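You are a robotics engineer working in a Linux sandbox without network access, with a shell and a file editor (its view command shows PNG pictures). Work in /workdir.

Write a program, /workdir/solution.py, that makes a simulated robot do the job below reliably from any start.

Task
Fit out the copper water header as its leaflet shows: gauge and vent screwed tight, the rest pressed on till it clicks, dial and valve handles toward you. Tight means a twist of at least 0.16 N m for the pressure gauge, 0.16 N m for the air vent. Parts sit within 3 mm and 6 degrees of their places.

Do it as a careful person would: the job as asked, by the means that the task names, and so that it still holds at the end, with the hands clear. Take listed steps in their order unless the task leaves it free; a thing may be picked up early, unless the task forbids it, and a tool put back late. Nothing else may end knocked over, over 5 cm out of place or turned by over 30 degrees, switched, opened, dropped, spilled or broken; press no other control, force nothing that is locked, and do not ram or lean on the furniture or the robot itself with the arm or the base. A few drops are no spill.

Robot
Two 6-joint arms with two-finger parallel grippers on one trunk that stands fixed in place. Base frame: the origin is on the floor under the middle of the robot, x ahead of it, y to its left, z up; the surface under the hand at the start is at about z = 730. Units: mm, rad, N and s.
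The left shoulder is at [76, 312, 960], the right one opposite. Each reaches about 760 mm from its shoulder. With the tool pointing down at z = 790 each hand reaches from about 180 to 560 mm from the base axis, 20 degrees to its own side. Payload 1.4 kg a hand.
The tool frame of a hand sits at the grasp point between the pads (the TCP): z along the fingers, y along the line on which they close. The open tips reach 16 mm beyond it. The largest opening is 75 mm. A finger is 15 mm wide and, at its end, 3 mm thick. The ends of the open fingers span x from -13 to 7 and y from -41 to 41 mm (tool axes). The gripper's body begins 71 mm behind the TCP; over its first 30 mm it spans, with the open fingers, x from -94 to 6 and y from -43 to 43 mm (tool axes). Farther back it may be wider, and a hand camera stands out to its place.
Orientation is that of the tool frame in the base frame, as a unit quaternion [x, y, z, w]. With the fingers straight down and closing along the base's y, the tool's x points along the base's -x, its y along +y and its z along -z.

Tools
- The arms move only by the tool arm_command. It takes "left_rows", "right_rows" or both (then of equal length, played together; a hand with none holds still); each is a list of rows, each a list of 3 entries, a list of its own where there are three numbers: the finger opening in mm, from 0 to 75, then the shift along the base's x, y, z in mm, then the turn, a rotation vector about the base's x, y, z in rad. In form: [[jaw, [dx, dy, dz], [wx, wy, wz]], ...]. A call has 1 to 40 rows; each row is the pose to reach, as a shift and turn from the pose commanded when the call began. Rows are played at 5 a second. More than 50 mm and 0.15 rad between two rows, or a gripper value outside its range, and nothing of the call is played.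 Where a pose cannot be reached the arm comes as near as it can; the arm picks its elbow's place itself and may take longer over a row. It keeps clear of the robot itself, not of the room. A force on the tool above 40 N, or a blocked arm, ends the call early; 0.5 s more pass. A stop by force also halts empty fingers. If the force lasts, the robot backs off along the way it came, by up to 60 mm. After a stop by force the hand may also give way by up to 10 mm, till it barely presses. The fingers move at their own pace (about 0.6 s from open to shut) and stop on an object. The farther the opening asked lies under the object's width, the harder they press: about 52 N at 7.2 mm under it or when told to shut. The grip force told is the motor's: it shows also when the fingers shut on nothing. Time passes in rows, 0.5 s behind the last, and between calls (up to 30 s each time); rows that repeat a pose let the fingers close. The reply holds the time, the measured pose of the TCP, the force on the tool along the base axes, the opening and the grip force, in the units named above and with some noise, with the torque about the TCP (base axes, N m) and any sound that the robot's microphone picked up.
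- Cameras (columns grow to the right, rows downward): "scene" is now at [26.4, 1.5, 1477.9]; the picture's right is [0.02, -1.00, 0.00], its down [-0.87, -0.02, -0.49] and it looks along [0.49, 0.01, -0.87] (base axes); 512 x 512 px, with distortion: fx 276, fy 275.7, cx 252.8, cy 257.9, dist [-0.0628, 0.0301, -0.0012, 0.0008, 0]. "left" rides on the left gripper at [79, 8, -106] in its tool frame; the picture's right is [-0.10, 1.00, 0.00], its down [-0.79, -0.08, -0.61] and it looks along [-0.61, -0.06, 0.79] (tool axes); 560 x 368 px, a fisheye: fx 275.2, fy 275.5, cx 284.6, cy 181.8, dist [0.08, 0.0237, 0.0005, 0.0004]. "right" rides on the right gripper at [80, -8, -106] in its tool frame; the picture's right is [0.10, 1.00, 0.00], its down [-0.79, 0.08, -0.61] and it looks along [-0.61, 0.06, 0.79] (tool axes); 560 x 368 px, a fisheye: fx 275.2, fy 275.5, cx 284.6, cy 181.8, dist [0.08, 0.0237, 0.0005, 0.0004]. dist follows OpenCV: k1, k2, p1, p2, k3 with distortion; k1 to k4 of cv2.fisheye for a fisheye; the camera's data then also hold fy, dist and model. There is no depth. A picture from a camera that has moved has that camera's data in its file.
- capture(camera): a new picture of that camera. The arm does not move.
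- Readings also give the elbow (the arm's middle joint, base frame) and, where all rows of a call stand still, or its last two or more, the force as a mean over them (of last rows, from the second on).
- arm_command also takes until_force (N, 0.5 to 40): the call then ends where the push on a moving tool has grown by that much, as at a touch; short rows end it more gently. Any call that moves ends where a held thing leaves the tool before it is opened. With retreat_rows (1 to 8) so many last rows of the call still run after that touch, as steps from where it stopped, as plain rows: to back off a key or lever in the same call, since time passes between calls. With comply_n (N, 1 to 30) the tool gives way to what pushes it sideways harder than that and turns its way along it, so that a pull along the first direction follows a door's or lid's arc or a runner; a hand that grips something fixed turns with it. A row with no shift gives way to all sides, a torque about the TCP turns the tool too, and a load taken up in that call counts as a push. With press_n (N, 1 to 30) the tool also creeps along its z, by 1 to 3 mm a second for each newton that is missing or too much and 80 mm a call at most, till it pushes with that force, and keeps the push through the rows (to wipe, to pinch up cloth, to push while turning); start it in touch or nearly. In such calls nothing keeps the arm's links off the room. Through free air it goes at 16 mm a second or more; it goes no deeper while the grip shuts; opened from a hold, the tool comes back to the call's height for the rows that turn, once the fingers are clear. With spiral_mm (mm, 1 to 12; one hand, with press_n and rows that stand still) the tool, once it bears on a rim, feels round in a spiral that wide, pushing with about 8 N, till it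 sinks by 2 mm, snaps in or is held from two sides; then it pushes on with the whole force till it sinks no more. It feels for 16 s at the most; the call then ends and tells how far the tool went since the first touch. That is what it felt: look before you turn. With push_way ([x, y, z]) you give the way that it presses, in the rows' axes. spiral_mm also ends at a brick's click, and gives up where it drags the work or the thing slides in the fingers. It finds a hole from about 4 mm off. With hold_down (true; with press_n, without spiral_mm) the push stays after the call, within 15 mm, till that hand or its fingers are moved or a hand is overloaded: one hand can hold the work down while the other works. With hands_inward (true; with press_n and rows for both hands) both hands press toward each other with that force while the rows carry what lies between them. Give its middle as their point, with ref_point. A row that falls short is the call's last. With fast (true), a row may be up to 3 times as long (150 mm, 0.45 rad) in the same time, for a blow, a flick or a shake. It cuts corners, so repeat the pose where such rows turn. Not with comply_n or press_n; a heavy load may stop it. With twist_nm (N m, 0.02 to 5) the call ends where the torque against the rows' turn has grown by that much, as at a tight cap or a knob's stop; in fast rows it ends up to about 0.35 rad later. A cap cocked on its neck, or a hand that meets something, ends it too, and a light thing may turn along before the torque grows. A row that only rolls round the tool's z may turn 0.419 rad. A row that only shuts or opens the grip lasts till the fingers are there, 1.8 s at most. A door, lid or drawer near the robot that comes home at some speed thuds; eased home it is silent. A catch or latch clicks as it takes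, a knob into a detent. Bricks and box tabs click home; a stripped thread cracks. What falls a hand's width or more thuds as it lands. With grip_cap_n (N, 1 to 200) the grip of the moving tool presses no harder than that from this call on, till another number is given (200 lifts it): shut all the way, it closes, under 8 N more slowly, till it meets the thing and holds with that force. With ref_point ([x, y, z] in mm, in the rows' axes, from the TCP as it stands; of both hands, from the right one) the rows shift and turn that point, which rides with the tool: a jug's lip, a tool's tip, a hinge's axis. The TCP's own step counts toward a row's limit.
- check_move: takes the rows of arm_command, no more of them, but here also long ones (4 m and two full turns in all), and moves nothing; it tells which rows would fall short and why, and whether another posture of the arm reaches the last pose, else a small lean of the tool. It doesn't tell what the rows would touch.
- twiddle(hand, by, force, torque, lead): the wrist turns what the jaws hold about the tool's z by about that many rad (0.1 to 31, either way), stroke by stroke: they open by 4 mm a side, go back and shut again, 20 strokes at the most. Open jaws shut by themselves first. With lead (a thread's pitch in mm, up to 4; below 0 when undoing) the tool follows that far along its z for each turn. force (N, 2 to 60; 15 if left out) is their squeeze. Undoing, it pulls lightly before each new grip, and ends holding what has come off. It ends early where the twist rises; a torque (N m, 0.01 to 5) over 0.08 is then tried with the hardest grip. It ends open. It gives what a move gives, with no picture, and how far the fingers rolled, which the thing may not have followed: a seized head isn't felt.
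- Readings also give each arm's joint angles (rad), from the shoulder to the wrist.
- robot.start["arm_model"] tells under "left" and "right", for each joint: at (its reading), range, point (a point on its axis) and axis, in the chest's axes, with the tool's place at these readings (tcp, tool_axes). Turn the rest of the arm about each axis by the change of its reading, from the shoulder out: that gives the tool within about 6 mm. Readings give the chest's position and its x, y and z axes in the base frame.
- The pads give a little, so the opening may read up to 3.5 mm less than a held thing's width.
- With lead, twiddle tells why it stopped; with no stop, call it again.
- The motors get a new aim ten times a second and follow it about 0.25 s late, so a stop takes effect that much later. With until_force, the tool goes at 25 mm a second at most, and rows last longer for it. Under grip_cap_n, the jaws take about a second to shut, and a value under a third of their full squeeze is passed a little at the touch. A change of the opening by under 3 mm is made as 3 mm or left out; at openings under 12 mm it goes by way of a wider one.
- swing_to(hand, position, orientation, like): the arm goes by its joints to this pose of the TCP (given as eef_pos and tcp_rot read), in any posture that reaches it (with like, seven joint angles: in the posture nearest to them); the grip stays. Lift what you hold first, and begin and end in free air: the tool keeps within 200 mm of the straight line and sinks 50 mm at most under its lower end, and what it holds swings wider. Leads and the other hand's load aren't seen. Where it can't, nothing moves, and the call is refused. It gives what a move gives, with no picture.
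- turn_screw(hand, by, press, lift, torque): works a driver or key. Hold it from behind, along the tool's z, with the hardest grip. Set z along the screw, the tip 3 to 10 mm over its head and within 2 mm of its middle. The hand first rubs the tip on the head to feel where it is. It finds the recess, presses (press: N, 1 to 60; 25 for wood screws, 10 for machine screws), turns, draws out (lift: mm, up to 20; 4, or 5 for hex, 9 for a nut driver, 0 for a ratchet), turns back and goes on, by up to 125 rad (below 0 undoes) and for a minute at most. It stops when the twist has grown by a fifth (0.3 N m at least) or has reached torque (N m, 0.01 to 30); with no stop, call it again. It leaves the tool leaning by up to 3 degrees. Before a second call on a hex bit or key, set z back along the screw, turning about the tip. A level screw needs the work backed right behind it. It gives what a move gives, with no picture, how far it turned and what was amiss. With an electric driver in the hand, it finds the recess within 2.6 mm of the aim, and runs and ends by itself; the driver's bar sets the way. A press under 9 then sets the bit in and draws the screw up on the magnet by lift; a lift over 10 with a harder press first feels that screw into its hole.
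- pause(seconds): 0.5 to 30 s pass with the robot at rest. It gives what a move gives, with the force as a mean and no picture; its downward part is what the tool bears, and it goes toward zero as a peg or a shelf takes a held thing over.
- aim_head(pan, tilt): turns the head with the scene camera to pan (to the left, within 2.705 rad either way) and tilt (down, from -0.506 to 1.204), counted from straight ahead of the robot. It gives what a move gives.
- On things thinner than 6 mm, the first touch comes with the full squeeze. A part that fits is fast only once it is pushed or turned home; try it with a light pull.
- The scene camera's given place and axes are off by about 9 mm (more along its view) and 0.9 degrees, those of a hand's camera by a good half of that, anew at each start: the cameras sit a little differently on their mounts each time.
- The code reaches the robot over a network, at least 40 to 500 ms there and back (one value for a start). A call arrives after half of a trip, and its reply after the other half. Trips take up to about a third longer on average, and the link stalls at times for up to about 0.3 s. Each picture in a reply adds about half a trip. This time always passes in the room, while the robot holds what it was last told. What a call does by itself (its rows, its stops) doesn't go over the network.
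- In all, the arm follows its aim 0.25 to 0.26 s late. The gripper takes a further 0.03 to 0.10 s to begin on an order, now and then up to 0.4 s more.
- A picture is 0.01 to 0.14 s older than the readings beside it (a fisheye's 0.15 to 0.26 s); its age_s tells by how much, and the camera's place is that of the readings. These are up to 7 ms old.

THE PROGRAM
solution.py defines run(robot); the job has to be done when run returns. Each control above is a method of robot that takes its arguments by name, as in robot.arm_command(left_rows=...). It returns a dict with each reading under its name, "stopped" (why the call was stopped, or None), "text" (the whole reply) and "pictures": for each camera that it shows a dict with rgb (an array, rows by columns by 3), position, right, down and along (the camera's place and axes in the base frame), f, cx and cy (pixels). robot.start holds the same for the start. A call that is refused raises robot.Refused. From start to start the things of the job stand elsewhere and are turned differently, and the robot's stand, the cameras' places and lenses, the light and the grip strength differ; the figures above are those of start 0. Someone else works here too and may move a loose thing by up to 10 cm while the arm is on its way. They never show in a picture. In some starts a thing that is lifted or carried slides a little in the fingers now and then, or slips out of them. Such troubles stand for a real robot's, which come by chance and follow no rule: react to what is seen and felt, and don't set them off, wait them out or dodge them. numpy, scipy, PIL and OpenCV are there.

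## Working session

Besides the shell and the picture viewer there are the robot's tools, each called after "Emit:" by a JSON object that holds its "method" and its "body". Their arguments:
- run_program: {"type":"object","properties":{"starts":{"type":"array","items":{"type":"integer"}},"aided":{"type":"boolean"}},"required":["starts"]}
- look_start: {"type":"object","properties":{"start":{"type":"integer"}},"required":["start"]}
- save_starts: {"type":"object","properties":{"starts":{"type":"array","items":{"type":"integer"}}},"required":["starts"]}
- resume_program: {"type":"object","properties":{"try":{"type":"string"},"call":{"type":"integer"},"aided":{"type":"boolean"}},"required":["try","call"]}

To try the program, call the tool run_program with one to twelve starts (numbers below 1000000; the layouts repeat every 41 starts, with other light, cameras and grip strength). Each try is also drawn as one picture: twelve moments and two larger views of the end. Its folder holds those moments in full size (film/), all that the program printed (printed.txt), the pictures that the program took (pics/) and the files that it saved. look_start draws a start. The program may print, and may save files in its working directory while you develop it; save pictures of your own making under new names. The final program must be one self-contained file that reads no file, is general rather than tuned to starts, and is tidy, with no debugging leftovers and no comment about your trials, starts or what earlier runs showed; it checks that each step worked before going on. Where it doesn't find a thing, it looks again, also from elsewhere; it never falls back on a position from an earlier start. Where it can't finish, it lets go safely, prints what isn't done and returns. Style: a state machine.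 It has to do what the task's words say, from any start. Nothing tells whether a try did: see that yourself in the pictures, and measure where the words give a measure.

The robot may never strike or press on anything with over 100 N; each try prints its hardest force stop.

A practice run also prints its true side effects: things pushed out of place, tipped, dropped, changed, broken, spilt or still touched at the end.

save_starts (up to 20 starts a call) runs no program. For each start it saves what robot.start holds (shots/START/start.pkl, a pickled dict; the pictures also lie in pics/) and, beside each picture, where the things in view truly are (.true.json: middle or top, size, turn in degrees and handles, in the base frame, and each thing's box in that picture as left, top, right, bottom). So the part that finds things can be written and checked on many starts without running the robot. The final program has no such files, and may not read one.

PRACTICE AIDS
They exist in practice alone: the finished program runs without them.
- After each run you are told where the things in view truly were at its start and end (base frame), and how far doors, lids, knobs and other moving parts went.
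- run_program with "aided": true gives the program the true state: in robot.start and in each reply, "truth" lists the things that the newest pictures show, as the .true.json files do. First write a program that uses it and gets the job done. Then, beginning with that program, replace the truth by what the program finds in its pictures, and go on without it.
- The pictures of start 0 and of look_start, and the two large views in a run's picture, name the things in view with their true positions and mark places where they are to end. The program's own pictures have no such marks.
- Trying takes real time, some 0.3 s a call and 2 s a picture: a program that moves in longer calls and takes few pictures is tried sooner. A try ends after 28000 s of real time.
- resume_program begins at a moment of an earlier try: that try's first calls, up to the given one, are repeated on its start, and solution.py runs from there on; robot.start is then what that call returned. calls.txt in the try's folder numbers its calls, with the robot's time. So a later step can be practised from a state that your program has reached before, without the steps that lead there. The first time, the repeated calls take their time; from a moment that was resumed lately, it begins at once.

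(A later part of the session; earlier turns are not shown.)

```bash
cd /workdir && cat src/i_hands.py; cat build.py; cat t/full.py
```

```text
# --------------------------------------------------------------------------
# A hand: its moves, its grip and its camera.
# --------------------------------------------------------------------------

PARKED = np.array([-1.65, -0.1, 1.75, 1.3, np.pi / 2, 0.0])
NO_LOAD = np.empty((0, 4))
TOUCH, BUMP, PRESS_LIMIT = 7.0, 11.0, 33.0  # N upward on the tool
FLEX = 0.35  # mm that the reading sinks beyond the tool for each N


class Trouble(Exception):
    """A step didn't work out; the text tells how."""


class Hand:
    """Poses here are true ones, as far as the arm's geometry is known, unless they are called readings.

    The aim is the reading at which the arm would be free of strain."""

    def __init__(self, robot, side):
        self.robot, self.side, self.arm = robot, side, Arm(side)
        self.q = self.part = self.grasp = self.taken = None
        self.clicked, self.sure = False, 0.0
        self.read(robot.start)
        self.aim, self.jaw = self.reading, min(self.width, OPEN)
        mount = inv(self.reading) @ stated_pose(robot.start["pictures"][side])
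        self.fingers = Thing(finger_shape(self.width), inv(mount), spread_of(4.5, 0.4 * DEG))

    def read(self, reply):
        side, before = self.side, self.q
        axes = forward(side, np.delete(reply[side + "_joint angles"], 2))[:3, :3]
        self.reading = pose(reply[side + "_eef_pos"], axes)
        self.q = inverse(side, self.reading)[0]
        self.width = reply[side + "_grip_width"]
        self.force, self.moment = np.array(reply[side + "_force"]), np.array(reply[side + "_moment"])
        self.clicked |= any(sound in str(reply.get("heard")) for sound in ("snap", "click"))
        if before is not None:
            self.arm.moved(np.abs(self.q - before).max())

    @property
    def tool(self):
        return self.arm.tool(self.q)

    @property
    def level(self):
        """The height that the tool would read if it bore no load."""
        return self.reading[2, 3] + FLEX * self.force[2]

    @property
    def mount(self):
        return inv(self.fingers.pose)

    @property
    def held(self):
        """The pose of the part in the fingers."""
        return self.tool @ inv(self.grasp)

    @property
    def load(self):
        return self.part.kind.load(self.grasp) if self.part else NO_LOAD

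    # ---- rows

    def play(self, readings, **options):
        """Sends the aim through these readings; tells whether it got to the last one without a stop."""
        readings = np.vstack([line(a, b, 46, 0.14) for a, b in zip([self.aim, *readings], readings)])
        while len(readings):
            moves = difference(readings[:40], self.aim, self.aim[:3, 3])
            count = max(1, int(np.cumprod(np.linalg.norm(moves[:, 3:], axis=1) < 2.6).sum()))
            rows = [[float(self.jaw), m[:3].tolist(), m[3:].tolist()] for m in moves[:count]]
            reply = self.robot.arm_command(**{self.side + "_rows": rows}, **options)
            self.read(reply)
            self.aim, readings = readings[count - 1], readings[count:]
            stopped = reply["stopped"] or any("out of reach" in key for key in reply)
            if stopped:
                strain = lag(self.side, self.q, self.reading[:3, 3], self.force, self.moment)
                self.aim = forward(self.side, self.q - strain)
            if self.part and self.jaw == 0 and self.width < 6:
                part, self.part = self.part, None
                part.pose = self.held
                part.lose()
                raise Trouble("the %s slipped out of the fingers" % part.name)
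            if stopped:
                return False
        return True

    def run(self, readings):
        if not self.play(np.array(readings)):
            raise Trouble("the %s hand was stopped" % self.side)

    def readings_for(self, poses):
        q, room = self.arm.solve(poses)
        if room.min() < -0.01:
            raise Trouble("a pose is out of the %s arm's reach" % self.side)
        return forward(self.side, q)

    def grip(self, jaw):
        self.jaw = jaw
        self.play(np.array([self.aim] * 2))

    # ---- moves through free air

    def glide(self, goal, step=12.0):
        """Goes straight to a pose, so many mm a row."""
        self.aim = self.reading
        self.run(self.readings_for(np.array([*line(self.tool, goal, step, step / 200), goal])))
        if abs(self.force[2]) > BUMP:
            raise Trouble("the %s hand met something" % self.side)

    def settle(self, goal, tolerance, step=12.0):
        """Glides on, against the joints' friction, till the readings put the tool at the goal."""
        for _ in range(5):
            self.glide(goal, step)
            miss = goal[:3, 3] - self.tool[:3, 3]
            if np.linalg.norm(miss * [1, 1, 0.7]) < tolerance:
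                break

    def travel(self, room, goal, jaw=None):
        """Goes to a posture, or a pose, by a free way, and sets the opening on it."""
        q = goal if goal.ndim == 1 else inverse(self.side, self.readings_for(goal))[0]
        jaw = self.jaw if jaw is None else jaw
        opening = self.width if self.part else max(jaw, self.jaw)
        for margin in (18, 9, 4):
            corners = plan_path(self.arm, room, self.q, q, opening, self.load, margin)
            if corners:
                break
        else:
            raise Trouble("no free way was found for the %s arm" % self.side)
        legs = [between(self.side, a, b, 22 if self.part else 36) for a, b in zip([self.q] + corners, corners)]
        self.jaw, self.aim = jaw, self.reading
        self.run(forward(self.side, np.vstack(legs + [q] * 2)))

    def way_out(self, room, start, jaw):
        """The best straight way, up to 45 mm long, on which the open fingers leave a pose or come to it."""
        back, front, steps = -start[:3, 2], start[:3, 0], np.array([7, 15, 28, 45])
        ways = unit(np.array([back + EZ, back, EZ, back + front, EZ + front / 2, EZ - front / 2]))
        q, ok = self.arm.solve(pose(ways[:, None] * steps[:, None]) @ start)
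        gaps = np.minimum.accumulate(np.where(ok > 0.01, room.clearance(self.arm, q, jaw), -99), 1)[:, 2:]
        way, length = np.unravel_index(np.argmax(np.minimum(gaps, 3) + [0, 1.5]), gaps.shape)
        return ways[way] * steps[2 + length]

    def headroom(self, room):
        """How far the hand itself can sink."""
        q, ok = self.arm.solve(pose(np.outer(-np.arange(2, 300, 2), EZ)) @ self.tool)
        return 2 * np.cumprod((ok > 0) & (room.clearance(self.arm, q, self.width) > 1)).sum()

    # ---- moves in touch with something

    def push(self, move, centre=None):
        """Moves the aim by a [shift, turn], wherever the tool has got to."""
        centre = self.aim[:3, 3] if centre is None else centre + self.reading[:3, 3] - self.tool[:3, 3]
        self.run([nudge(move[:3], move[3:], centre) @ self.aim] * 2)

    def relax(self):
        self.play(np.array([*line(self.aim, self.reading, 8, 0.05), self.reading]))

    def sink(self, depth, step=4.0, touch=np.inf):
        """Lowers the tool on its plumb line by a depth, or till it bears a force; tells whether it bears that."""
        start, count = self.tool, max(1, int(np.ceil(depth / step)))
        for _ in range(count):
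            if self.force[2] > touch or self.clicked:
                return True
            drift = difference(start, self.tool, self.tool[:3, 3])
            self.push(np.array([*np.clip(0.8 * drift[:2], -1.2, 1.2), -depth / count, *(0.5 * drift[3:])]))
        return self.force[2] > touch or self.clicked

    def dither(self, radius):
        """Rubs the tool round in a widening spiral and comes back to its middle."""
        share = np.sqrt(np.arange(1, 25) / 24)
        shifts = radius * share[:, None] * (turn(np.outer(6 * np.pi * share, EZ)) @ EX)
        self.run([*(pose(shifts) @ self.aim), self.aim])

    def bear_down(self, plumb, point, force):
        """Pushes straight down at a point with this force, while the tool keeps to a reading's plumb line.

        The wrist is far softer than the arm: a mere shift of the aim would push sideways too."""
        q = inverse(self.side, raised(plumb, self.level - FLEX * force - plumb[2, 3]))[0]
        strain = lag(self.side, q, point, force * EZ)
        aims = q - strain * np.array([[1, 1, 1, share, share, share] for share in np.linspace(1, 0, 9)])
        free = (np.minimum(aims - JOINT_LOW, JOINT_HIGH - aims).min(1) > 0.03) & (body_gap(self.side, aims, 30) > 8)
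        aim = forward(self.side, aims[free.argmax() if free.any() else -1])
        return self.play(np.array([*line(self.aim, aim, 12, 0.06), aim]))

    def press(self, point, way):
        """Pushes down at a point, harder and harder, till something clicks or the tool has gone a way."""
        plumb, point = self.reading, point + self.reading[:3, 3] - self.tool[:3, 3]
        floor, force = self.level - way, 6.0
        for _ in range(18):
            force = min(max(self.force[2] + 2.5, force + 1.5), PRESS_LIMIT)
            if self.clicked or self.level < floor or not self.bear_down(plumb, point, force):
                break
        for force in (max(self.force[2] / 2, 4), 3, 0):
            self.bear_down(plumb, point, force)
        return self.clicked

    def stroke(self, poses, torque=None):
        """Runs through the poses of a stroke; tells whether it ended before the torque had grown by so much."""
        readings = self.readings_for(poses)[[*range(len(poses)), -1]]
        if torque:
            return self.play(readings, twist_nm=torque)
        self.run(readings)
        return True

    # ---- the camera

    def view(self):
        """A new picture at the pose that the readings give it; open fingers tell how the camera sits."""
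        view = View(self.robot.capture(camera=self.side)["pictures"][self.side], np.eye(4))
        fingers = self.fingers
        fingers.shape = finger_shape(round(self.width, 1))
        if not self.part and self.width > 55 and fingers.spread[0, 0] > 0.02:
            reaches = (24, 16, 10, 6, 3, 2, 2) if fingers.spread[0, 0] > 4 else (3, 2)
            fingers.spread = refine([view], [fingers], [fingers], reaches)[0] + spread_of(0.1, 0.03 * DEG)
        view.pose, view.spread, view.pivot = self.tool @ self.mount, self.arm.doubt(self.q), fingers.pose[:3, 3]
        view.riders = [Thing(fingers.shape, fingers.pose)]
        if self.part:
            view.riders.append(Thing(self.part.shape, fingers.pose @ inv(self.grasp)))
        return view
"""build.py final | build.py dev FILE [RUN CALL]"""
import glob,sys
src='\n\n'.join(open(f).read() for f in sorted(glob.glob('/workdir/src/*.py')))
if sys.argv[1]=='dev':
    src+=open('/workdir/rec.py').read()+'\nRESUME=%r\n'%([(a,int(b)) for a,b in zip(sys.argv[3::2],sys.argv[4::2])],)+open(sys.argv[2]).read()
open('/workdir/solution.py','w').write(src);compile(src,'s','exec');print(len(src.splitlines()),'lines')
def run(robot):
    J=begin(robot,RESUME);R=J.world.robot;state=State[R.label];line=''
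    while state is not State.DONE:
        mark(J,state.name,True)
        try: new=J.step(state)
        except Exception: print('CRASH [%d]'%R.n,traceback.format_exc()[-900:]);break
        if new is State.RECOVER: print('  ^ [%d]'%R.n,J.part and J.part.name)
        if J.troubles>12 and new is State.RECOVER: print('too many troubles');break
        state=new
    mark(J,'END')
```

```bash
cd /workdir && while pgrep -f train2.py >/dev/null; do sleep 15; [ $SECONDS -gt 560 ] && break; done; tail -3 tr4.txt; cat exp2.py
```

```text
44212 0.75 0.1267 
47449 0.80 0.1155 
49647 0.85 0.1047 
"""exp2.py net.pkl KBYTES : error-compensated rounding -> src/z_weights.py, q.pkl"""
from train2 import *
import zlib,base64
v=pickle.load(open(sys.argv[1],'rb'));target=float(sys.argv[2])*1000;files,held=lists();V=valset(files,160);N=Net(C,SET)
def feats(d): return cv2.transform(cv2.log(d[...,:3].astype(f32)+f32(10)),FT)
Hs=[0]*len(LAYERS)
def keep(i,col): c=np.c_[col[::max(1,len(col)//1200)|1],].astype(f32);c=np.c_[c,np.ones(len(c),f32)];Hs[i]=Hs[i]+(c.T@c).astype(float)
for d in V+valset(files[1:],200): reference(v,feats(d),keep)
def prep(H):
    o=np.r_[np.argsort(-np.diag(H)[:-1]),len(H)-1];H=H[o][:,o];H=H+np.diag(np.r_[np.full(len(H)-1,.002*np.diag(H).mean()),0]);return o,np.linalg.cholesky(np.linalg.inv(H)).T
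U=[prep(H) for H in Hs]
def quant(i,s):
    W,b=split(v)[i];o,R=U[i];A=np.vstack([W.reshape(-1,len(b)),b])[o].astype(float)
    for k in range(len(A)-1):
        q=np.clip(np.round(A[k]/s),-127,127)*s;A[k+1:]-=np.outer(R[k,k+1:],(A[k]-q)/R[k,k]);A[k]=q
    A=A[np.argsort(o)];return np.round(A[:-1]/s).astype(np.int8),A[-1].astype(f32)
def put(w,i,s,Q): W,b=split(w)[i];W[:]=(Q[0]*s).reshape(W.shape);b[:]=Q[1]
def outs(w):
    N.load(w);o=[]
    for d in V[:60]: wt=feed(N,d[...,:3].astype(f32),cv2.split(d)[3:]);z=N.logits()[::2,::2].astype(f32);z=z-z.max(-1,keepdims=True);o.append((wt[::2,::2]*4,z-np.log(np.exp(z).sum(-1,keepdims=True))))
    return o
O=outs(v)
def kl(w): return np.mean([(wt*(np.exp(a)*(a-b)).sum(-1)).sum() for (wt,a),(_,b) in zip(O,outs(w))])
c=[]
for i,(W,b) in enumerate(split(v)): s=W.std()*(.5 if W.size>1e4 else .25);w=v.copy();put(w,i,s,quant(i,s));c.append(kl(w)/s**2)
n=np.array([W.size for W,b in split(v)]);sd=np.array([W.std() for W,b in split(v)]);base=np.sqrt(n/np.array(c));lam=1e-4
for _ in range(30): s=np.minimum(lam*base,1.2*sd);lam*=2**(((n*(np.log2(np.sqrt(sd**2+s*s/8)/s)+2.1)).sum()*1.25/8+8000-target)*6.4/n.sum())
w=v.copy();z=zlib.compressobj(9,zlib.DEFLATED,15,9,zlib.Z_HUFFMAN_ONLY);data=b''
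for i in range(len(LAYERS)): Q=quant(i,s[i]);put(w,i,s[i],Q);data+=z.compress(np.r_[s[i],Q[1]].astype(f32).tobytes())+z.flush(zlib.Z_BLOCK)+z.compress(Q[0].tobytes())+z.flush(zlib.Z_BLOCK)
text=base64.b85encode(data+z.flush()).decode();print('steps',np.round(s/sd,2),'kl %.4f'%kl(w),len(text));pickle.dump(w,open('q.pkl','wb'))
if held: T=valset(held);print(validate(N,v,T),validate(N,w,T))
if len(sys.argv)<4:
    old=open('src/z_weights.py').read();open('src/z_weights.py','w').write(old[:old.index('"""')+3]+'\n'+'\n'.join(text[i:i+120] for i in range(0,len(text),120))+'\n"""\n')
```

```bash
cd /workdir && for i in $(seq 38); do ps aux | grep -q '[t]rain2.py' || break; sleep 15; done; tail -3 tr4.txt; ps aux | grep -c '[t]rain2.py'
```

```text
49647 0.85 0.1047 
52327 0.90 0.1012 
54669 0.95 0.1093 
3
```

```bash
cd /workdir && for i in $(seq 38); do ps aux | grep -q '[t]rain2.py' || break; sleep 10; done; tail -3 tr4.txt; ps aux | grep -c '[t]rain2.py'; cp src/z_weights.py old/z_weights_m2.py; timeout 400 ./py exp2.py m4.pkl 160
```

```text
52327 0.90 0.1012 
54669 0.95 0.1093 
58231 1.00 0.0954 
0
steps [0.14 0.36 0.34 0.92 0.65 0.91 0.9  1.2  1.2  0.73 1.01 0.98 0.46 0.78
 0.19 0.3  0.5  0.08] kl 0.0080 157295
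```

```bash
cd /workdir && cat t/bench.py t/bsum.py | head -80; ls *.pkl
```

```text
"""bench.py out.pkl step RUN... : looks redone offline, errors against the truth"""
from lib import *
P=kit()
def errors(p,T,truth):
    ts=[t for t in truth if is_part(t) and t['name'] in p.name]
    if not ts or T is None: return None
    c=[(apply(T,[5,0,32] if p.kind.name=='valve' else [0,0,t['size'][2]/2])-np.array(t['centre']),t) for t in ts];e,t=min(c,key=lambda c:np.linalg.norm(c[0]))
    tl=angle_between(T[:3,2],EZ)/DEG;tl=min(tl,180-tl) if p.kind.name=='pipe' else tl;tt=min(t['tilt'],180-t['tilt']) if p.kind.name=='pipe' else t['tilt']
    return np.array([*e,tl-tt,0 if p.kind.round else wrap(heading(T[:3,1])-t['yaw']*DEG)/DEG*(abs(T[2,1])<.8)])
def cases(run):
    st=int(rundir(run).split('start')[1]);L=reclog(run);H=header_from_truth(start_truth(st));taken=None
    for e in L:
        if 'mark' in e:
            state=e['mark'];cur=e['job']['part']
            if state=='PICK': taken=None
        if e.get('call')=='capture': cap=e
        if 'view' in e and cap['before']['header'] is not None:
            h=cap['before']['hands'][e['side']]
            if h['part'] is not None and taken is None: taken=h['rest']['taken']
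            yield dict(run=run,n=e['n'],state=state,cur=cur and cur[1],cap=cap,caller=e.get('caller'),side=e['side'],taken=taken,H=H,L=L,old=e)
def redo(c,fresh=True):
    W=world_of(c['L'],c['cap']['before']);W.robot.p=pic_of(c['cap']);hand=W.hands[c['side']]
    for h in W.hands.values(): h.arm.error[:]=h.arm.error
    for p in W.parts:
        if p.pose is not None: p.pose=rigid(p.pose)
    if hand.part:
        hand.taken=rigid(c['taken']);hand.grasp=hand.taken if fresh else rigid(hand.grasp)
    part=W.parts[c['cur']] if c['cur'] is not None else None
    v=W.look(hand,part if c['caller'] in('follow','let_go') else None,c['caller'] in('press','straighten','start_thread'));return W,hand,part,v
if __name__=='__main__':
    out=[];Workplace.find=lambda *a,**k:False
    for run in sys.argv[3:]:
        for c in list(cases(run))[::int(sys.argv[2])]:
            if c['state'] in('SURVEY','SEEK','INSPECT') or c['cur'] is None or not eval(os.environ.get('IF','1')): continue
            W,hand,part,v=redo(c);D=c['H']@inv(W.header.pose);e=errors(part,None if part.pose is None else D@part.pose,c['cap']['reply'].get('truth') or [])
            r=dict(run=run,n=c['n'],kind=part.kind.name,name=part.name,caller=c['caller'],held=bool(hand.part),seated=part.seated,vsure=v.sure,lost=part.pose is None,e=e,T=part.pose,eye=v.eye)
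            r['sure']=hand.sure if hand.part else 0 if part.pose is None else support(v,W.scene(),part)[0];r['wide']=bool(hand.part) and not np.allclose(hand.taken,rigid(c['taken']))
            out.append(r)
    pickle.dump(out,open(sys.argv[1],'wb'))
from lib import *
R=[r for f in sys.argv[1:] for r in pickle.load(open(f,'rb'))]
print('view sure pct',np.percentile([r['vsure'] for r in R],[2,10,50]),'lost',[(r['run'][4:],r['n']) for r in R if r['lost']])
for key in sorted({(r['held'],bool(r['seated']),r['kind']) for r in R}):
    G=[r for r in R if (r['held'],bool(r['seated']),r['kind'])==key and r['e'] is not None]
    if not G: continue
    E=np.array([r['e'] for r in G]);print('%-5s %-6s %-5s n%3d'%('held'*key[0],'seated'*key[1],key[2],len(G)),'mean',E.mean(0).round(1),'sd',E.std(0).round(1),'max',np.abs(E).max(0).round(1),'sure',np.percentile([r['sure'] for r in G],[0,10,50]),'wide',sum(r['wide'] for r in G))
if 'V' in os.environ:
  for r in R:
    if r['e'] is not None and (np.abs(r['e'])>[2.5,2.5,3,3,2.8]).any(): print(r['run'],r['n'],r['name'],r['caller'],'held'*r['held'],'wide'*r['wide'],r['e'].round(1),'%.2f %.2f'%(r['vsure'],r['sure']))
b1.pkl
b2.pkl
fing.pkl
leaf.pkl
m1.pkl
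m2.pkl
m3.pkl
m4.pkl
net1.pkl
net1m.pkl
net2.pkl
net3.pkl
net3a.pkl
net4.pkl
q.pkl
yaw.pkl
```

```bash
cd /workdir && ./py build.py dev t/full.py && timeout 560 ./py t/sim.py '[5,7]' 0 2>&1 | tail -20
```

```text
3901 lines
The header is fitted out.
5  pg:Rm_L^L15 av:R_R^R15 oc:L37 ic:R30 ov:Lms^R22 wv:R^R22 bv:L_R^L14 rv:R_R^L14 op:L30 wp:L30 bp:L22 rp:L30 | views 10 calls 525 pics 171 55s
The header is fitted out.
7  pg:L^L15 av:L^R15 oc:R30 ic:L15 ov:L^R22 wv:L_R^R22 bv:Rm_L^L14 rv:L_R^L14 op:L30 wp:L30 bp:L22 rp:L30 | views 10 calls 517 pics 166 57s
```

Emit:
{"method": "run_program", "body": {"starts": [287,289,290,291,293,301,302,305,307,310,312,313], "aided": true}}

```text
start 287: the program ran to its end; ended at 1617 s after 910 calls; force stops 0; side effects: none; picture: runs/061_start287/film.png
truly, at the start (base frame, mm): red valve middle [587.0, 54.0, 741.0], turned -91.0 degrees; red pipe middle [515.0, 265.0, 781.0], turned 90.0 degrees; blue valve middle [604.0, -237.0, 741.0], turned -159.0 degrees; blue pipe middle [415.0, 265.0, 781.0], turned 90.0 degrees; white valve middle [597.0, -128.0, 741.0], turned -172.0 degrees; white pipe middle [465.0, 265.0, 781.0], turned 90.0 degrees; orange valve middle [587.0, 157.0, 741.0], turned -24.0 degrees; orange pipe middle [565.0, 265.0, 781.0], turned 90.0 degrees; stop cap middle [602.0, -58.0, 745.0], turned -147.0 degrees; stop cap middle [432.0, -202.0, 745.0], turned -142.0 degrees; pressure gauge middle [451.0, 19.0, 746.0], turned 155.0 degrees; air vent middle [431.0, -34.0, 746.0], turned 1.0 degrees; clear cover middle [370.0, 557.0, 746.0], turned -90.0 degrees; thumb nut middle [405.0, 385.0, 737.0], turned 90.0 degrees; thumb nut middle [475.0, 385.0, 737.0], turned 90.0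 degrees; turntable base middle [485.0, 557.0, 758.0], turned -90.0 degrees
truly, at the end (base frame, mm): red valve middle [505.0, 105.0, 822.0], turned -90.0 degrees; red pipe middle [509.0, 106.0, 877.0], turned 68.0 degrees; blue valve middle [505.0, 55.0, 822.0], turned -89.0 degrees; blue pipe middle [509.0, 56.0, 877.0], turned 12.0 degrees; white valve middle [505.0, -45.0, 822.0], turned -90.0 degrees; white pipe middle [509.0, -44.0, 877.0], turned 46.0 degrees; orange valve middle [505.0, -95.0, 822.0], turned -90.0 degrees; orange pipe middle [510.0, -95.0, 877.0], turned 111.0 degrees; stop cap middle [510.0, -145.0, 805.0], turned -137.0 degrees; stop cap middle [510.0, 5.0, 805.0], turned -98.0 degrees; pressure gauge middle [510.0, 170.0, 823.0], turned -90.0 degrees; air vent middle [510.0, -210.0, 821.0], turned 149.0 degrees; clear cover middle [370.0, 557.0, 746.0], turned -90.0 degrees
The header is fitted out.
[910] END t=1617 real=2652 cpu=236 pics=186

start 289: the program ran to its end; ended at 1581 s after 889 calls; force stops 0; side effects: none; picture: runs/061_start289/film.png
truly, at the start (base frame, mm): red valve middle [456.0, -240.0, 741.0], turned -32.0 degrees; red pipe middle [365.0, 165.0, 781.0], turned 90.0 degrees; blue valve middle [201.0, 108.0, 741.0], turned -133.0 degrees; blue pipe middle [265.0, 165.0, 781.0], turned 90.0 degrees; white valve middle [342.0, -452.0, 741.0], turned -92.0 degrees; white pipe middle [315.0, 165.0, 781.0], turned 90.0 degrees; orange valve middle [417.0, -146.0, 743.0], turned 165.0 degrees; orange pipe middle [415.0, 165.0, 781.0], turned 90.0 degrees; stop cap middle [478.0, 151.0, 745.0], turned 162.0 degrees; stop cap middle [316.0, -364.0, 745.0], turned 3.0 degrees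; pressure gauge middle [312.0, -284.0, 749.0], turned -11.0 degrees; air vent middle [458.0, -301.0, 746.0], turned -145.0 degrees; thumb nut middle [255.0, 285.0, 737.0], turned 90.0 degrees; thumb nut middle [325.0, 285.0, 737.0], turned 90.0 degrees; red crank middle [435.0, 277.0, 745.0], turned -90.0 degrees; leaflet middle [652.0, -32.0, 863.0], turned -80.0 degrees
truly, at the end (base frame, mm): red valve middle [355.0, 5.0, 822.0], turned -90.0 degrees; red pipe middle [359.0, 5.0, 877.0], turned -12.0 degrees; blue valve middle [355.0, -45.0, 822.0], turned -90.0 degrees; blue pipe middle [359.0, -45.0, 877.0], turned 57.0 degrees; white valve middle [355.0, -146.0, 822.0], turned -89.0 degrees; white pipe middle [359.0, -147.0, 877.0], turned 101.0 degrees; orange valve middle [355.0, -195.0, 822.0], turned -89.0 degrees; orange pipe middle [360.0, -196.0, 877.0], turned 123.0 degrees; stop cap middle [360.0, -245.0, 805.0], turned -164.0 degrees; stop cap middle [360.0, -95.0, 805.0], turned 120.0 degrees; pressure gauge middle [360.0, 70.0, 823.0], turned -90.0 degrees; air vent middle [360.0, -310.0, 821.0], turned 46.0 degrees; clear cover middle [220.0, 457.0, 746.0], turned -90.0 degrees; turntable base middle [335.0, 457.0, 758.0], turned -90.0 degrees; thumb nut middle [255.0, 285.0, 737.0], turned 90.0 degrees
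PICK: the white valve slipped out of the fingers.
  ^ [517] white valve
The header is fitted out.
[889] END t=1581 real=2728 cpu=284 pics=196

start 290: the program ran to its end; ended at 1515 s after 856 calls; force stops 0; side effects: none; picture: runs/061_start290/film.png
truly, at the start (base frame, mm): red valve middle [533.0, -308.0, 741.0], turned -49.0 degrees; red pipe middle [465.0, 215.0, 781.0], turned 90.0 degrees; blue valve middle [325.0, -21.0, 741.0], turned -159.0 degrees; blue pipe middle [365.0, 215.0, 781.0], turned 90.0 degrees; white valve middle [579.0, -339.0, 741.0], turned 16.0 degrees; white pipe middle [415.0, 215.0, 781.0], turned 90.0 degrees; orange valve middle [339.0, -118.0, 741.0], turned 1.0 degrees; orange pipe middle [515.0, 215.0, 781.0], turned 90.0 degrees; stop cap middle [396.0, -161.0, 745.0], turned 52.0 degrees; stop cap middle [543.0, -105.0, 745.0], turned -99.0 degrees; pressure gauge middle [596.0, -287.0, 741.0], turned -113.0 degrees; air vent middle [421.0, -314.0, 746.0], turned -84.0 degrees; thumb nut middle [355.0, 335.0, 737.0], turned 90.0 degrees; thumb nut middle [425.0, 335.0, 737.0], turned 90.0 degrees; red crank middle [535.0, 327.0, 745.0], turned -90.0 degrees
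truly, at the end (base frame, mm): red valve middle [455.0, 55.0, 822.0], turned -89.0 degrees; red pipe middle [459.0, 56.0, 877.0], turned 23.0 degrees; blue valve middle [455.0, 5.0, 822.0], turned -89.0 degrees; blue pipe middle [459.0, 5.0, 877.0], turned 123.0 degrees; white valve middle [455.0, -95.0, 822.0], turned -90.0 degrees; white pipe middle [459.0, -95.0, 877.0], turned 136.0 degrees; orange valve middle [455.0, -145.0, 822.0], turned -89.0 degrees; orange pipe middle [459.0, -145.0, 877.0], turned 135.0 degrees; stop cap middle [460.0, -195.0, 805.0], turned 34.0 degrees; stop cap middle [460.0, -45.0, 805.0], turned -70.0 degrees; pressure gauge middle [460.0, 120.0, 823.0], turned -90.0 degrees; air vent middle [460.0, -260.0, 821.0], turned -101.0 degrees; clear cover middle [320.0, 507.0, 746.0], turned -90.0 degrees
PICK: the pressure gauge isn't where it was.
  ^ [45] pressure gauge
PICK: the pressure gauge isn't where it was.
  ^ [56] pressure gauge
PICK: the white pipe isn't where it was.
  ^ [735] white pipe
The header is fitted out.
[856] END t=1515 real=2564 cpu=264 pics=190

start 291: the program ran to its end; ended at 1415 s after 742 calls; force stops 0; side effects: none; picture: runs/061_start291/film.png
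truly, at the start (base frame, mm): red valve middle [501.0, 136.0, 741.0], turned -26.0 degrees; red pipe middle [565.0, 315.0, 781.0], turned 90.0 degrees; blue valve middle [453.0, 223.0, 741.0], turned -179.0 degrees; blue pipe middle [465.0, 315.0, 781.0], turned 90.0 degrees; white valve middle [378.0, -216.0, 741.0], turned 153.0 degrees; white pipe middle [515.0, 315.0, 781.0], turned 90.0 degrees; orange valve middle [419.0, -12.0, 741.0], turned 90.0 degrees; orange pipe middle [615.0, 315.0, 781.0], turned 90.0 degrees; stop cap middle [421.0, 135.0, 745.0], turned -43.0 degrees; stop cap middle [679.0, 100.0, 745.0], turned 155.0 degrees; pressure gauge middle [453.0, -204.0, 741.0], turned 77.0 degrees; air vent middle [473.0, -65.0, 746.0], turned 57.0 degrees; thumb nut middle [455.0, 435.0, 737.0], turned 90.0 degrees; thumb nut middle [525.0, 435.0, 737.0], turned 90.0 degrees; clear cover middle [420.0, 608.0, 746.0], turned -90.0 degrees; red crank middle [635.0, 428.0, 745.0], turned -90.0 degrees
truly, at the end (base frame, mm): red valve middle [555.0, 155.0, 822.0], turned -90.0 degrees; red pipe middle [559.0, 156.0, 877.0], turned 56.0 degrees; blue valve middle [555.0, 105.0, 822.0], turned -89.0 degrees; blue pipe middle [559.0, 106.0, 877.0], turned 80.0 degrees; white valve middle [555.0, 5.0, 822.0], turned -89.0 degrees; white pipe middle [559.0, 6.0, 877.0], turned 56.0 degrees; orange valve middle [555.0, -45.0, 822.0], turned -90.0 degrees; orange pipe middle [560.0, -45.0, 877.0], turned 34.0 degrees; stop cap middle [560.0, -95.0, 805.0], turned -84.0 degrees; stop cap middle [560.0, 55.0, 805.0], turned -124.0 degrees; pressure gauge middle [560.0, 220.0, 823.0], turned -89.0 degrees; air vent middle [513.0, -216.0, 746.0], turned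 -76.0 degrees
CARRY: the air vent slipped out of the fingers.
  ^ [245] air vent
Not done: air vent.
[742] END t=1415 real=2396 cpu=223 pics=173

start 293: the program ran to its end; ended at 1606 s after 898 calls; force stops 0; side effects: none; picture: runs/061_start293/film.png
truly, at the start (base frame, mm): red valve middle [334.0, -334.0, 741.0], turned 151.0 degrees; red pipe middle [515.0, 215.0, 781.0], turned 90.0 degrees; blue valve middle [685.0, 228.0, 741.0], turned -179.0 degrees; blue pipe middle [415.0, 215.0, 781.0], turned 90.0 degrees; white valve middle [364.0, 140.0, 741.0], turned 142.0 degrees; white pipe middle [465.0, 215.0, 781.0], turned 90.0 degrees; orange valve middle [440.0, 79.0, 741.0], turned 161.0 degrees; orange pipe middle [565.0, 215.0, 781.0], turned 90.0 degrees; stop cap middle [418.0, -60.0, 745.0], turned -16.0 degrees; stop cap middle [330.0, -233.0, 745.0], turned 98.0 degrees; pressure gauge middle [564.0, -131.0, 747.0], turned -16.0 degrees; air vent middle [443.0, -134.0, 746.0], turned 60.0 degrees; clear cover middle [370.0, 507.0, 746.0], turned -90.0 degrees; thumb nut middle [405.0, 335.0, 737.0], turned 90.0 degrees; turntable base middle [485.0, 507.0, 758.0], turned -90.0 degrees; thumb nut middle [475.0, 335.0, 737.0], turned 90.0 degrees
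truly, at the end (base frame, mm): red valve middle [505.0, 55.0, 822.0], turned -91.0 degrees; red pipe middle [510.0, 55.0, 877.0], turned 79.0 degrees; blue valve middle [505.0, 5.0, 822.0], turned -89.0 degrees; blue pipe middle [509.0, 5.0, 877.0], turned 35.0 degrees; white valve middle [505.0, -95.0, 822.0], turned -90.0 degrees; white pipe middle [510.0, -95.0, 877.0], turned 45.0 degrees; orange valve middle [505.0, -145.0, 822.0], turned -90.0 degrees; orange pipe middle [509.0, -145.0, 877.0], turned 113.0 degrees; stop cap middle [510.0, -195.0, 805.0], turned -97.0 degrees; stop cap middle [510.0, -45.0, 805.0], turned 91.0 degrees; pressure gauge middle [510.0, 120.0, 823.0], turned -90.0 degrees; air vent middle [510.0, -260.0, 821.0], turned 101.0 degrees; clear cover middle [370.0, 507.0, 746.0], turned -90.0 degrees
CARRY: the outer stop cap slipped out of the fingers.
  ^ [368] outer stop cap
CARRY: the red valve slipped out of the fingers.
  ^ [673] red valve
The header is fitted out.
[898] END t=1606 real=2638 cpu=257 pics=196

start 301: the program ran to its end; ended at 1473 s after 842 calls; force stops 0; side effects: none; picture: runs/061_start301/film.png
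truly, at the start (base frame, mm): red valve middle [338.0, 60.0, 741.0], turned -159.0 degrees; red pipe middle [415.0, 265.0, 781.0], turned 90.0 degrees; blue valve middle [251.0, 95.0, 741.0], turned -132.0 degrees; blue pipe middle [315.0, 265.0, 781.0], turned 90.0 degrees; white valve middle [555.0, -161.0, 741.0], turned 38.0 degrees; white pipe middle [365.0, 265.0, 781.0], turned 90.0 degrees; orange valve middle [437.0, 338.0, 741.0], turned 7.0 degrees; orange pipe middle [465.0, 265.0, 781.0], turned 90.0 degrees; stop cap middle [551.0, 140.0, 745.0], turned 32.0 degrees; stop cap middle [240.0, -118.0, 745.0], turned 120.0 degrees; pressure gauge middle [226.0, -77.0, 749.0], turned -20.0 degrees; air vent middle [294.0, -204.0, 746.0], turned 119.0 degrees; thumb nut middle [305.0, 385.0, 737.0], turned 90.0 degrees; thumb nut middle [375.0, 385.0, 737.0], turned 90.0 degrees; red crank middle [485.0, 378.0, 745.0], turned -90.0 degrees; clear cover middle [270.0, 558.0, 746.0], turned -90.0 degrees
truly, at the end (base frame, mm): red valve middle [405.0, 105.0, 822.0], turned -90.0 degrees; red pipe middle [410.0, 106.0, 877.0], turned 0.0 degrees; blue valve middle [405.0, 55.0, 822.0], turned -90.0 degrees; blue pipe middle [409.0, 56.0, 877.0], turned 90.0 degrees; white valve middle [405.0, -45.0, 822.0], turned -90.0 degrees; white pipe middle [409.0, -44.0, 877.0], turned 24.0 degrees; orange valve middle [405.0, -95.0, 822.0], turned -89.0 degrees; orange pipe middle [409.0, -94.0, 877.0], turned 33.0 degrees; stop cap middle [410.0, -145.0, 805.0], turned 59.0 degrees; stop cap middle [410.0, 5.0, 805.0], turned 166.0 degrees; pressure gauge middle [410.0, 170.0, 823.0], turned -89.0 degrees; air vent middle [410.0, -210.0, 821.0], turned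 -168.0 degrees; clear cover middle [270.0, 558.0, 746.0], turned -90.0 degrees; thumb nut middle [305.0, 385.0, 737.0], turned 90.0 degrees; turntable base middle [385.0, 558.0, 758.0], turned -90.0 degrees
PICK: the blue valve slipped out of the fingers.
  ^ [547] blue valve
The header is fitted out.
[842] END t=1472 real=2562 cpu=269 pics=182

start 302: the program ran to its end; ended at 1666 s after 883 calls; force stops 0; side effects: none; picture: runs/061_start302/film.png
truly, at the start (base frame, mm): red valve middle [360.0, -374.0, 741.0], turned -20.0 degrees; red pipe middle [515.0, 215.0, 781.0], turned 90.0 degrees; blue valve middle [569.0, 0.0, 741.0], turned 160.0 degrees; blue pipe middle [415.0, 215.0, 781.0], turned 90.0 degrees; white valve middle [604.0, -312.0, 741.0], turned 180.0 degrees; white pipe middle [465.0, 215.0, 781.0], turned 90.0 degrees; orange valve middle [361.0, -272.0, 741.0], turned -80.0 degrees; orange pipe middle [565.0, 215.0, 781.0], turned 90.0 degrees; stop cap middle [600.0, 132.0, 745.0], turned -123.0 degrees; stop cap middle [370.0, 120.0, 745.0], turned 132.0 degrees; pressure gauge middle [460.0, -72.0, 748.0], turned 159.0 degrees; air vent middle [317.0, -146.0, 746.0], turned -173.0 degrees; clear cover middle [370.0, 507.0, 746.0], turned -90.0 degrees; thumb nut middle [405.0, 335.0, 737.0], turned 90.0 degrees; thumb nut middle [475.0, 335.0, 737.0], turned 90.0 degrees; turntable base middle [485.0, 507.0, 758.0], turned -90.0 degrees
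truly, at the end (base frame, mm): red valve middle [505.0, 55.0, 822.0], turned -90.0 degrees; red pipe middle [509.0, 55.0, 877.0], turned 44.0 degrees; blue valve middle [505.0, 5.0, 822.0], turned -89.0 degrees; blue pipe middle [509.0, 5.0, 877.0], turned 89.0 degrees; white valve middle [505.0, -95.0, 822.0], turned -90.0 degrees; white pipe middle [509.0, -95.0, 877.0], turned 34.0 degrees; orange valve middle [505.0, -145.0, 822.0], turned -91.0 degrees; orange pipe middle [510.0, -145.0, 877.0], turned 112.0 degrees; stop cap middle [510.0, -195.0, 805.0], turned -84.0 degrees; stop cap middle [510.0, -45.0, 805.0], turned 120.0 degrees; pressure gauge middle [510.0, 120.0, 823.0], turned -90.0 degrees; air vent middle [510.0, -260.0, 821.0], turned -168.0 degrees; clear cover middle [370.0, 507.0, 746.0], turned -90.0 degrees
CARRY: the orange valve slipped out of the fingers.
  ^ [443] orange valve
PICK: the right hand met something.
  ^ [453] orange valve
PICK: the right hand met something.
  ^ [637] orange valve
CARRY: the orange valve slipped out of the fingers.
  ^ [648] orange valve
The header is fitted out.
[883] END t=1666 real=2754 cpu=316 pics=190

start 305: the program ran to its end; ended at 1893 s after 868 calls; force stops 0; side effects: none; picture: runs/061_start305/film.png
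truly, at the start (base frame, mm): red valve middle [365.0, -321.0, 741.0], turned -175.0 degrees; red pipe middle [515.0, 165.0, 781.0], turned 90.0 degrees; blue valve middle [591.0, 121.0, 743.0], turned 58.0 degrees; blue pipe middle [415.0, 165.0, 781.0], turned 90.0 degrees; white valve middle [354.0, 17.0, 741.0], turned 80.0 degrees; white pipe middle [465.0, 165.0, 781.0], turned 90.0 degrees; orange valve middle [435.0, 47.0, 741.0], turned -136.0 degrees; orange pipe middle [565.0, 165.0, 781.0], turned 90.0 degrees; stop cap middle [439.0, -101.0, 745.0], turned -121.0 degrees; stop cap middle [383.0, -78.0, 745.0], turned -39.0 degrees; pressure gauge middle [585.0, -171.0, 741.0], turned 78.0 degrees; air vent middle [625.0, -431.0, 746.0], turned 1.0 degrees; clear cover middle [370.0, 457.0, 746.0], turned -90.0 degrees; thumb nut middle [405.0, 285.0, 737.0], turned 90.0 degrees; turntable base middle [485.0, 457.0, 758.0], turned -90.0 degrees; thumb nut middle [475.0, 285.0, 737.0], turned 90.0 degrees
truly, at the end (base frame, mm): red valve middle [505.0, 5.0, 822.0], turned -89.0 degrees; red pipe middle [509.0, 6.0, 877.0], turned 56.0 degrees; blue valve middle [505.0, -45.0, 822.0], turned -90.0 degrees; blue pipe middle [510.0, -45.0, 877.0], turned 34.0 degrees; white valve middle [505.0, -145.0, 822.0], turned -91.0 degrees; white pipe middle [510.0, -145.0, 877.0], turned 22.0 degrees; orange valve middle [505.0, -195.0, 822.0], turned -90.0 degrees; orange pipe middle [510.0, -195.0, 877.0], turned 12.0 degrees; stop cap middle [510.0, -245.0, 805.0], turned -157.0 degrees; stop cap middle [510.0, -95.0, 805.0], turned 8.0 degrees; pressure gauge middle [510.0, 70.0, 823.0], turned -90.0 degrees; air vent middle [510.0, -310.0, 821.0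], turned 112.0 degrees; clear cover middle [370.0, 457.0, 746.0], turned -90.0 degrees
CARRY: the white valve slipped out of the fingers.
  ^ [489] white valve
CARRY: the blue valve sits otherwise in the fingers.
  ^ [613] blue valve
The header is fitted out.
[868] END t=1893 real=2873 cpu=262 pics=190

start 307: the program ran to its end; ended at 1784 s after 953 calls; force stops 0; side effects: none; picture: runs/061_start307/film.png
truly, at the start (base frame, mm): red valve middle [343.0, -125.0, 741.0], turned 8.0 degrees; red pipe middle [465.0, 265.0, 781.0], turned 90.0 degrees; blue valve middle [306.0, 192.0, 741.0], turned 59.0 degrees; blue pipe middle [365.0, 265.0, 781.0], turned 90.0 degrees; white valve middle [305.0, 1.0, 741.0], turned -60.0 degrees; white pipe middle [415.0, 265.0, 781.0], turned 90.0 degrees; orange valve middle [573.0, 143.0, 741.0], turned 137.0 degrees; orange pipe middle [515.0, 265.0, 781.0], turned 90.0 degrees; stop cap middle [370.0, 14.0, 745.0], turned 170.0 degrees; stop cap middle [553.0, -53.0, 745.0], turned -54.0 degrees; pressure gauge middle [512.0, -238.0, 746.0], turned -37.0 degrees; air vent middle [581.0, -227.0, 746.0], turned 22.0 degrees; clear cover middle [320.0, 557.0, 746.0], turned -90.0 degrees; thumb nut middle [355.0, 385.0, 737.0], turned 90.0 degrees; thumb nut middle [425.0, 385.0, 737.0], turned 90.0 degrees; turntable base middle [435.0, 557.0, 758.0], turned -90.0 degrees
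truly, at the end (base frame, mm): red valve middle [455.0, 105.0, 822.0], turned -91.0 degrees; red pipe middle [460.0, 105.0, 877.0], turned 58.0 degrees; blue valve middle [455.0, 55.0, 822.0], turned -90.0 degrees; blue pipe middle [460.0, 56.0, 877.0], turned 90.0 degrees; white valve middle [455.0, -45.0, 822.0], turned -90.0 degrees; white pipe middle [459.0, -44.0, 877.0], turned 34.0 degrees; orange valve middle [455.0, -95.0, 822.0], turned -91.0 degrees; orange pipe middle [460.0, -95.0, 877.0], turned 123.0 degrees; stop cap middle [460.0, -145.0, 805.0], turned -150.0 degrees; stop cap middle [460.0, 5.0, 805.0], turned -84.0 degrees; pressure gauge middle [460.0, 170.0, 823.0], turned -90.0 degrees; air vent middle [460.0, -210.0, 821.0], turned -73.0 degrees; clear cover middle [320.0, 557.0, 746.0], turned -90.0 degrees; thumb nut middle [355.0, 385.0, 737.0], turned 90.0 degrees
CARRY: the pressure gauge slipped out of the fingers.
  ^ [34] pressure gauge
CARRY: the pressure gauge slipped out of the fingers.
  ^ [48] pressure gauge
PICK: the inner stop cap isn't where it was.
  ^ [404] inner stop cap
CARRY: the white valve slipped out of the fingers.
  ^ [546] white valve
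The header is fitted out.
[953] END t=1784 real=2848 cpu=261 pics=205

start 310: the program ran to its end; ended at 1728 s after 876 calls; force stops 0; side effects: none; picture: runs/061_start310/film.png
truly, at the start (base frame, mm): red valve middle [476.0, 81.0, 741.0], turned 75.0 degrees; red pipe middle [365.0, 265.0, 781.0], turned 90.0 degrees; blue valve middle [505.0, 280.0, 741.0], turned 140.0 degrees; blue pipe middle [265.0, 265.0, 781.0], turned 90.0 degrees; white valve middle [404.0, -208.0, 762.0], turned -105.0 degrees; white pipe middle [315.0, 265.0, 781.0], turned 90.0 degrees; orange valve middle [475.0, -7.0, 741.0], turned -93.0 degrees; orange pipe middle [415.0, 265.0, 781.0], turned 90.0 degrees; stop cap middle [182.0, 98.0, 745.0], turned -27.0 degrees; stop cap middle [235.0, 25.0, 745.0], turned -165.0 degrees; pressure gauge middle [228.0, -244.0, 741.0], turned -131.0 degrees; air vent middle [455.0, -108.0, 746.0], turned -46.0 degrees; thumb nut middle [325.0, 385.0, 737.0], turned 90.0 degrees; red crank middle [435.0, 378.0, 745.0], turned -90.0 degrees; thumb nut middle [255.0, 385.0, 737.0], turned 90.0 degrees; green gear middle [470.0, 495.0, 760.0], turned -50.0 degrees
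truly, at the end (base frame, mm): red valve middle [355.0, 105.0, 822.0], turned -89.0 degrees; red pipe middle [359.0, 106.0, 877.0], turned 11.0 degrees; blue valve middle [355.0, 55.0, 822.0], turned -89.0 degrees; blue pipe middle [359.0, 56.0, 877.0], turned -23.0 degrees; white valve middle [355.0, -45.0, 822.0], turned -90.0 degrees; white pipe middle [360.0, -45.0, 877.0], turned 102.0 degrees; orange valve middle [355.0, -95.0, 822.0], turned -90.0 degrees; orange pipe middle [359.0, -94.0, 877.0], turned 34.0 degrees; stop cap middle [360.0, -145.0, 805.0], turned 122.0 degrees; stop cap middle [360.0, 5.0, 805.0], turned -127.0 degrees; pressure gauge middle [360.0, 170.0, 823.0], turned -90.0 degrees; air vent middle [360.0, -210.0, 821.0], turned 64.0 degrees; clear cover middle [220.0, 558.0, 746.0], turned -90.0 degrees; thumb nut middle [255.0, 385.0, 737.0], turned 90.0 degrees; turntable base middle [335.0, 558.0, 758.0], turned -90.0 degrees; thumb nut middle [325.0, 385.0, 737.0], turned 90.0 degrees
PICK: the right hand was stopped.
  ^ [50] pressure gauge
RECOVER: the pressure gauge slipped out of the fingers.
  ^ [51] pressure gauge
PICK: the pressure gauge isn't where it was.
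  ^ [61] pressure gauge
PICK: the air vent slipped out of the fingers.
  ^ [247] air vent
PICK: the white valve isn't where it was.
  ^ [546] white valve
PICK: the blue valve isn't where it was.
  ^ [590] blue valve
The header is fitted out.
[876] END t=1728 real=2754 cpu=279 pics=193

start 312: the program ran to its end; ended at 1430 s after 834 calls; force stops 0; side effects: none; picture: runs/061_start312/film.png
truly, at the start (base frame, mm): red valve middle [535.0, -125.0, 741.0], turned 167.0 degrees; red pipe middle [415.0, 265.0, 781.0], turned 90.0 degrees; blue valve middle [549.0, 176.0, 741.0], turned 38.0 degrees; blue pipe middle [315.0, 265.0, 781.0], turned 90.0 degrees; white valve middle [272.0, 28.0, 741.0], turned 76.0 degrees; white pipe middle [365.0, 265.0, 781.0], turned 90.0 degrees; orange valve middle [505.0, 86.0, 741.0], turned -8.0 degrees; orange pipe middle [465.0, 265.0, 781.0], turned 90.0 degrees; stop cap middle [468.0, -99.0, 745.0], turned -11.0 degrees; stop cap middle [500.0, -23.0, 745.0], turned -30.0 degrees; pressure gauge middle [451.0, -248.0, 751.0], turned 96.0 degrees; air vent middle [208.0, -144.0, 746.0], turned 128.0 degrees; clear cover middle [270.0, 557.0, 746.0], turned -90.0 degrees; thumb nut middle [305.0, 385.0, 737.0], turned 90.0 degrees; turntable base middle [385.0, 557.0, 758.0], turned -90.0 degrees; thumb nut middle [375.0, 385.0, 737.0], turned 90.0 degrees
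truly, at the end (base frame, mm): red valve middle [405.0, 105.0, 822.0], turned -90.0 degrees; red pipe middle [409.0, 105.0, 877.0], turned 23.0 degrees; blue valve middle [405.0, 55.0, 822.0], turned -89.0 degrees; blue pipe middle [409.0, 55.0, 877.0], turned 78.0 degrees; white valve middle [405.0, -45.0, 822.0], turned -90.0 degrees; white pipe middle [410.0, -45.0, 877.0], turned 23.0 degrees; orange valve middle [405.0, -95.0, 822.0], turned -90.0 degrees; orange pipe middle [409.0, -95.0, 877.0], turned 33.0 degrees; stop cap middle [410.0, -145.0, 805.0], turned 37.0 degrees; stop cap middle [410.0, 5.0, 805.0], turned -60.0 degrees; pressure gauge middle [410.0, 170.0, 823.0], turned -90.0 degrees; air vent middle [410.0, -210.0, 821.0], turned 154.0 degrees; clear cover middle [270.0, 557.0, 746.0], turned -90.0 degrees; thumb nut middle [305.0, 385.0, 737.0], turned 90.0 degrees; turntable base middle [385.0, 557.0, 758.0], turned -90.0 degrees
The header is fitted out.
[834] END t=1430 real=2422 cpu=230 pics=178

start 313: the program ran to its end; ended at 1681 s after 816 calls; force stops 0; side effects: none; picture: runs/061_start313/film.png
truly, at the start (base frame, mm): red valve middle [399.0, -127.0, 741.0], turned 179.0 degrees; red pipe middle [515.0, 215.0, 781.0], turned 90.0 degrees; blue valve middle [320.0, 94.0, 741.0], turned 54.0 degrees; blue pipe middle [415.0, 215.0, 781.0], turned 90.0 degrees; white valve middle [298.0, -90.0, 741.0], turned -141.0 degrees; white pipe middle [465.0, 215.0, 781.0], turned 90.0 degrees; orange valve middle [363.0, -241.0, 741.0], turned 156.0 degrees; orange pipe middle [565.0, 215.0, 781.0], turned 90.0 degrees; stop cap middle [615.0, 60.0, 745.0], turned -26.0 degrees; stop cap middle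 [399.0, 9.0, 745.0], turned -154.0 degrees; pressure gauge middle [543.0, -296.0, 753.0], turned 8.0 degrees; air vent middle [437.0, -134.0, 746.0], turned -179.0 degrees; clear cover middle [370.0, 508.0, 746.0], turned -90.0 degrees; thumb nut middle [405.0, 335.0, 737.0], turned 90.0 degrees; turntable base middle [485.0, 508.0, 758.0], turned -90.0 degrees; thumb nut middle [475.0, 335.0, 737.0], turned 90.0 degrees
truly, at the end (base frame, mm): red valve middle [505.0, 55.0, 822.0], turned -89.0 degrees; red pipe middle [509.0, 56.0, 877.0], turned 46.0 degrees; blue valve middle [505.0, 5.0, 822.0], turned -90.0 degrees; blue pipe middle [510.0, 6.0, 877.0], turned 90.0 degrees; white valve middle [505.0, -95.0, 822.0], turned -91.0 degrees; white pipe middle [510.0, -95.0, 877.0], turned 45.0 degrees; orange valve middle [505.0, -145.0, 822.0], turned -90.0 degrees; orange pipe middle [510.0, -145.0, 877.0], turned 112.0 degrees; stop cap middle [510.0, -195.0, 805.0], turned -1.0 degrees; stop cap middle [510.0, -45.0, 805.0], turned -141.0 degrees; pressure gauge middle [510.0, 120.0, 823.0], turned -90.0 degrees; air vent middle [510.0, -260.0, 821.0], turned 43.0 degrees; clear cover middle [370.0, 508.0, 746.0], turned -90.0 degrees
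The header is fitted out.
[816] END t=1681 real=2690 cpu=219 pics=174
```

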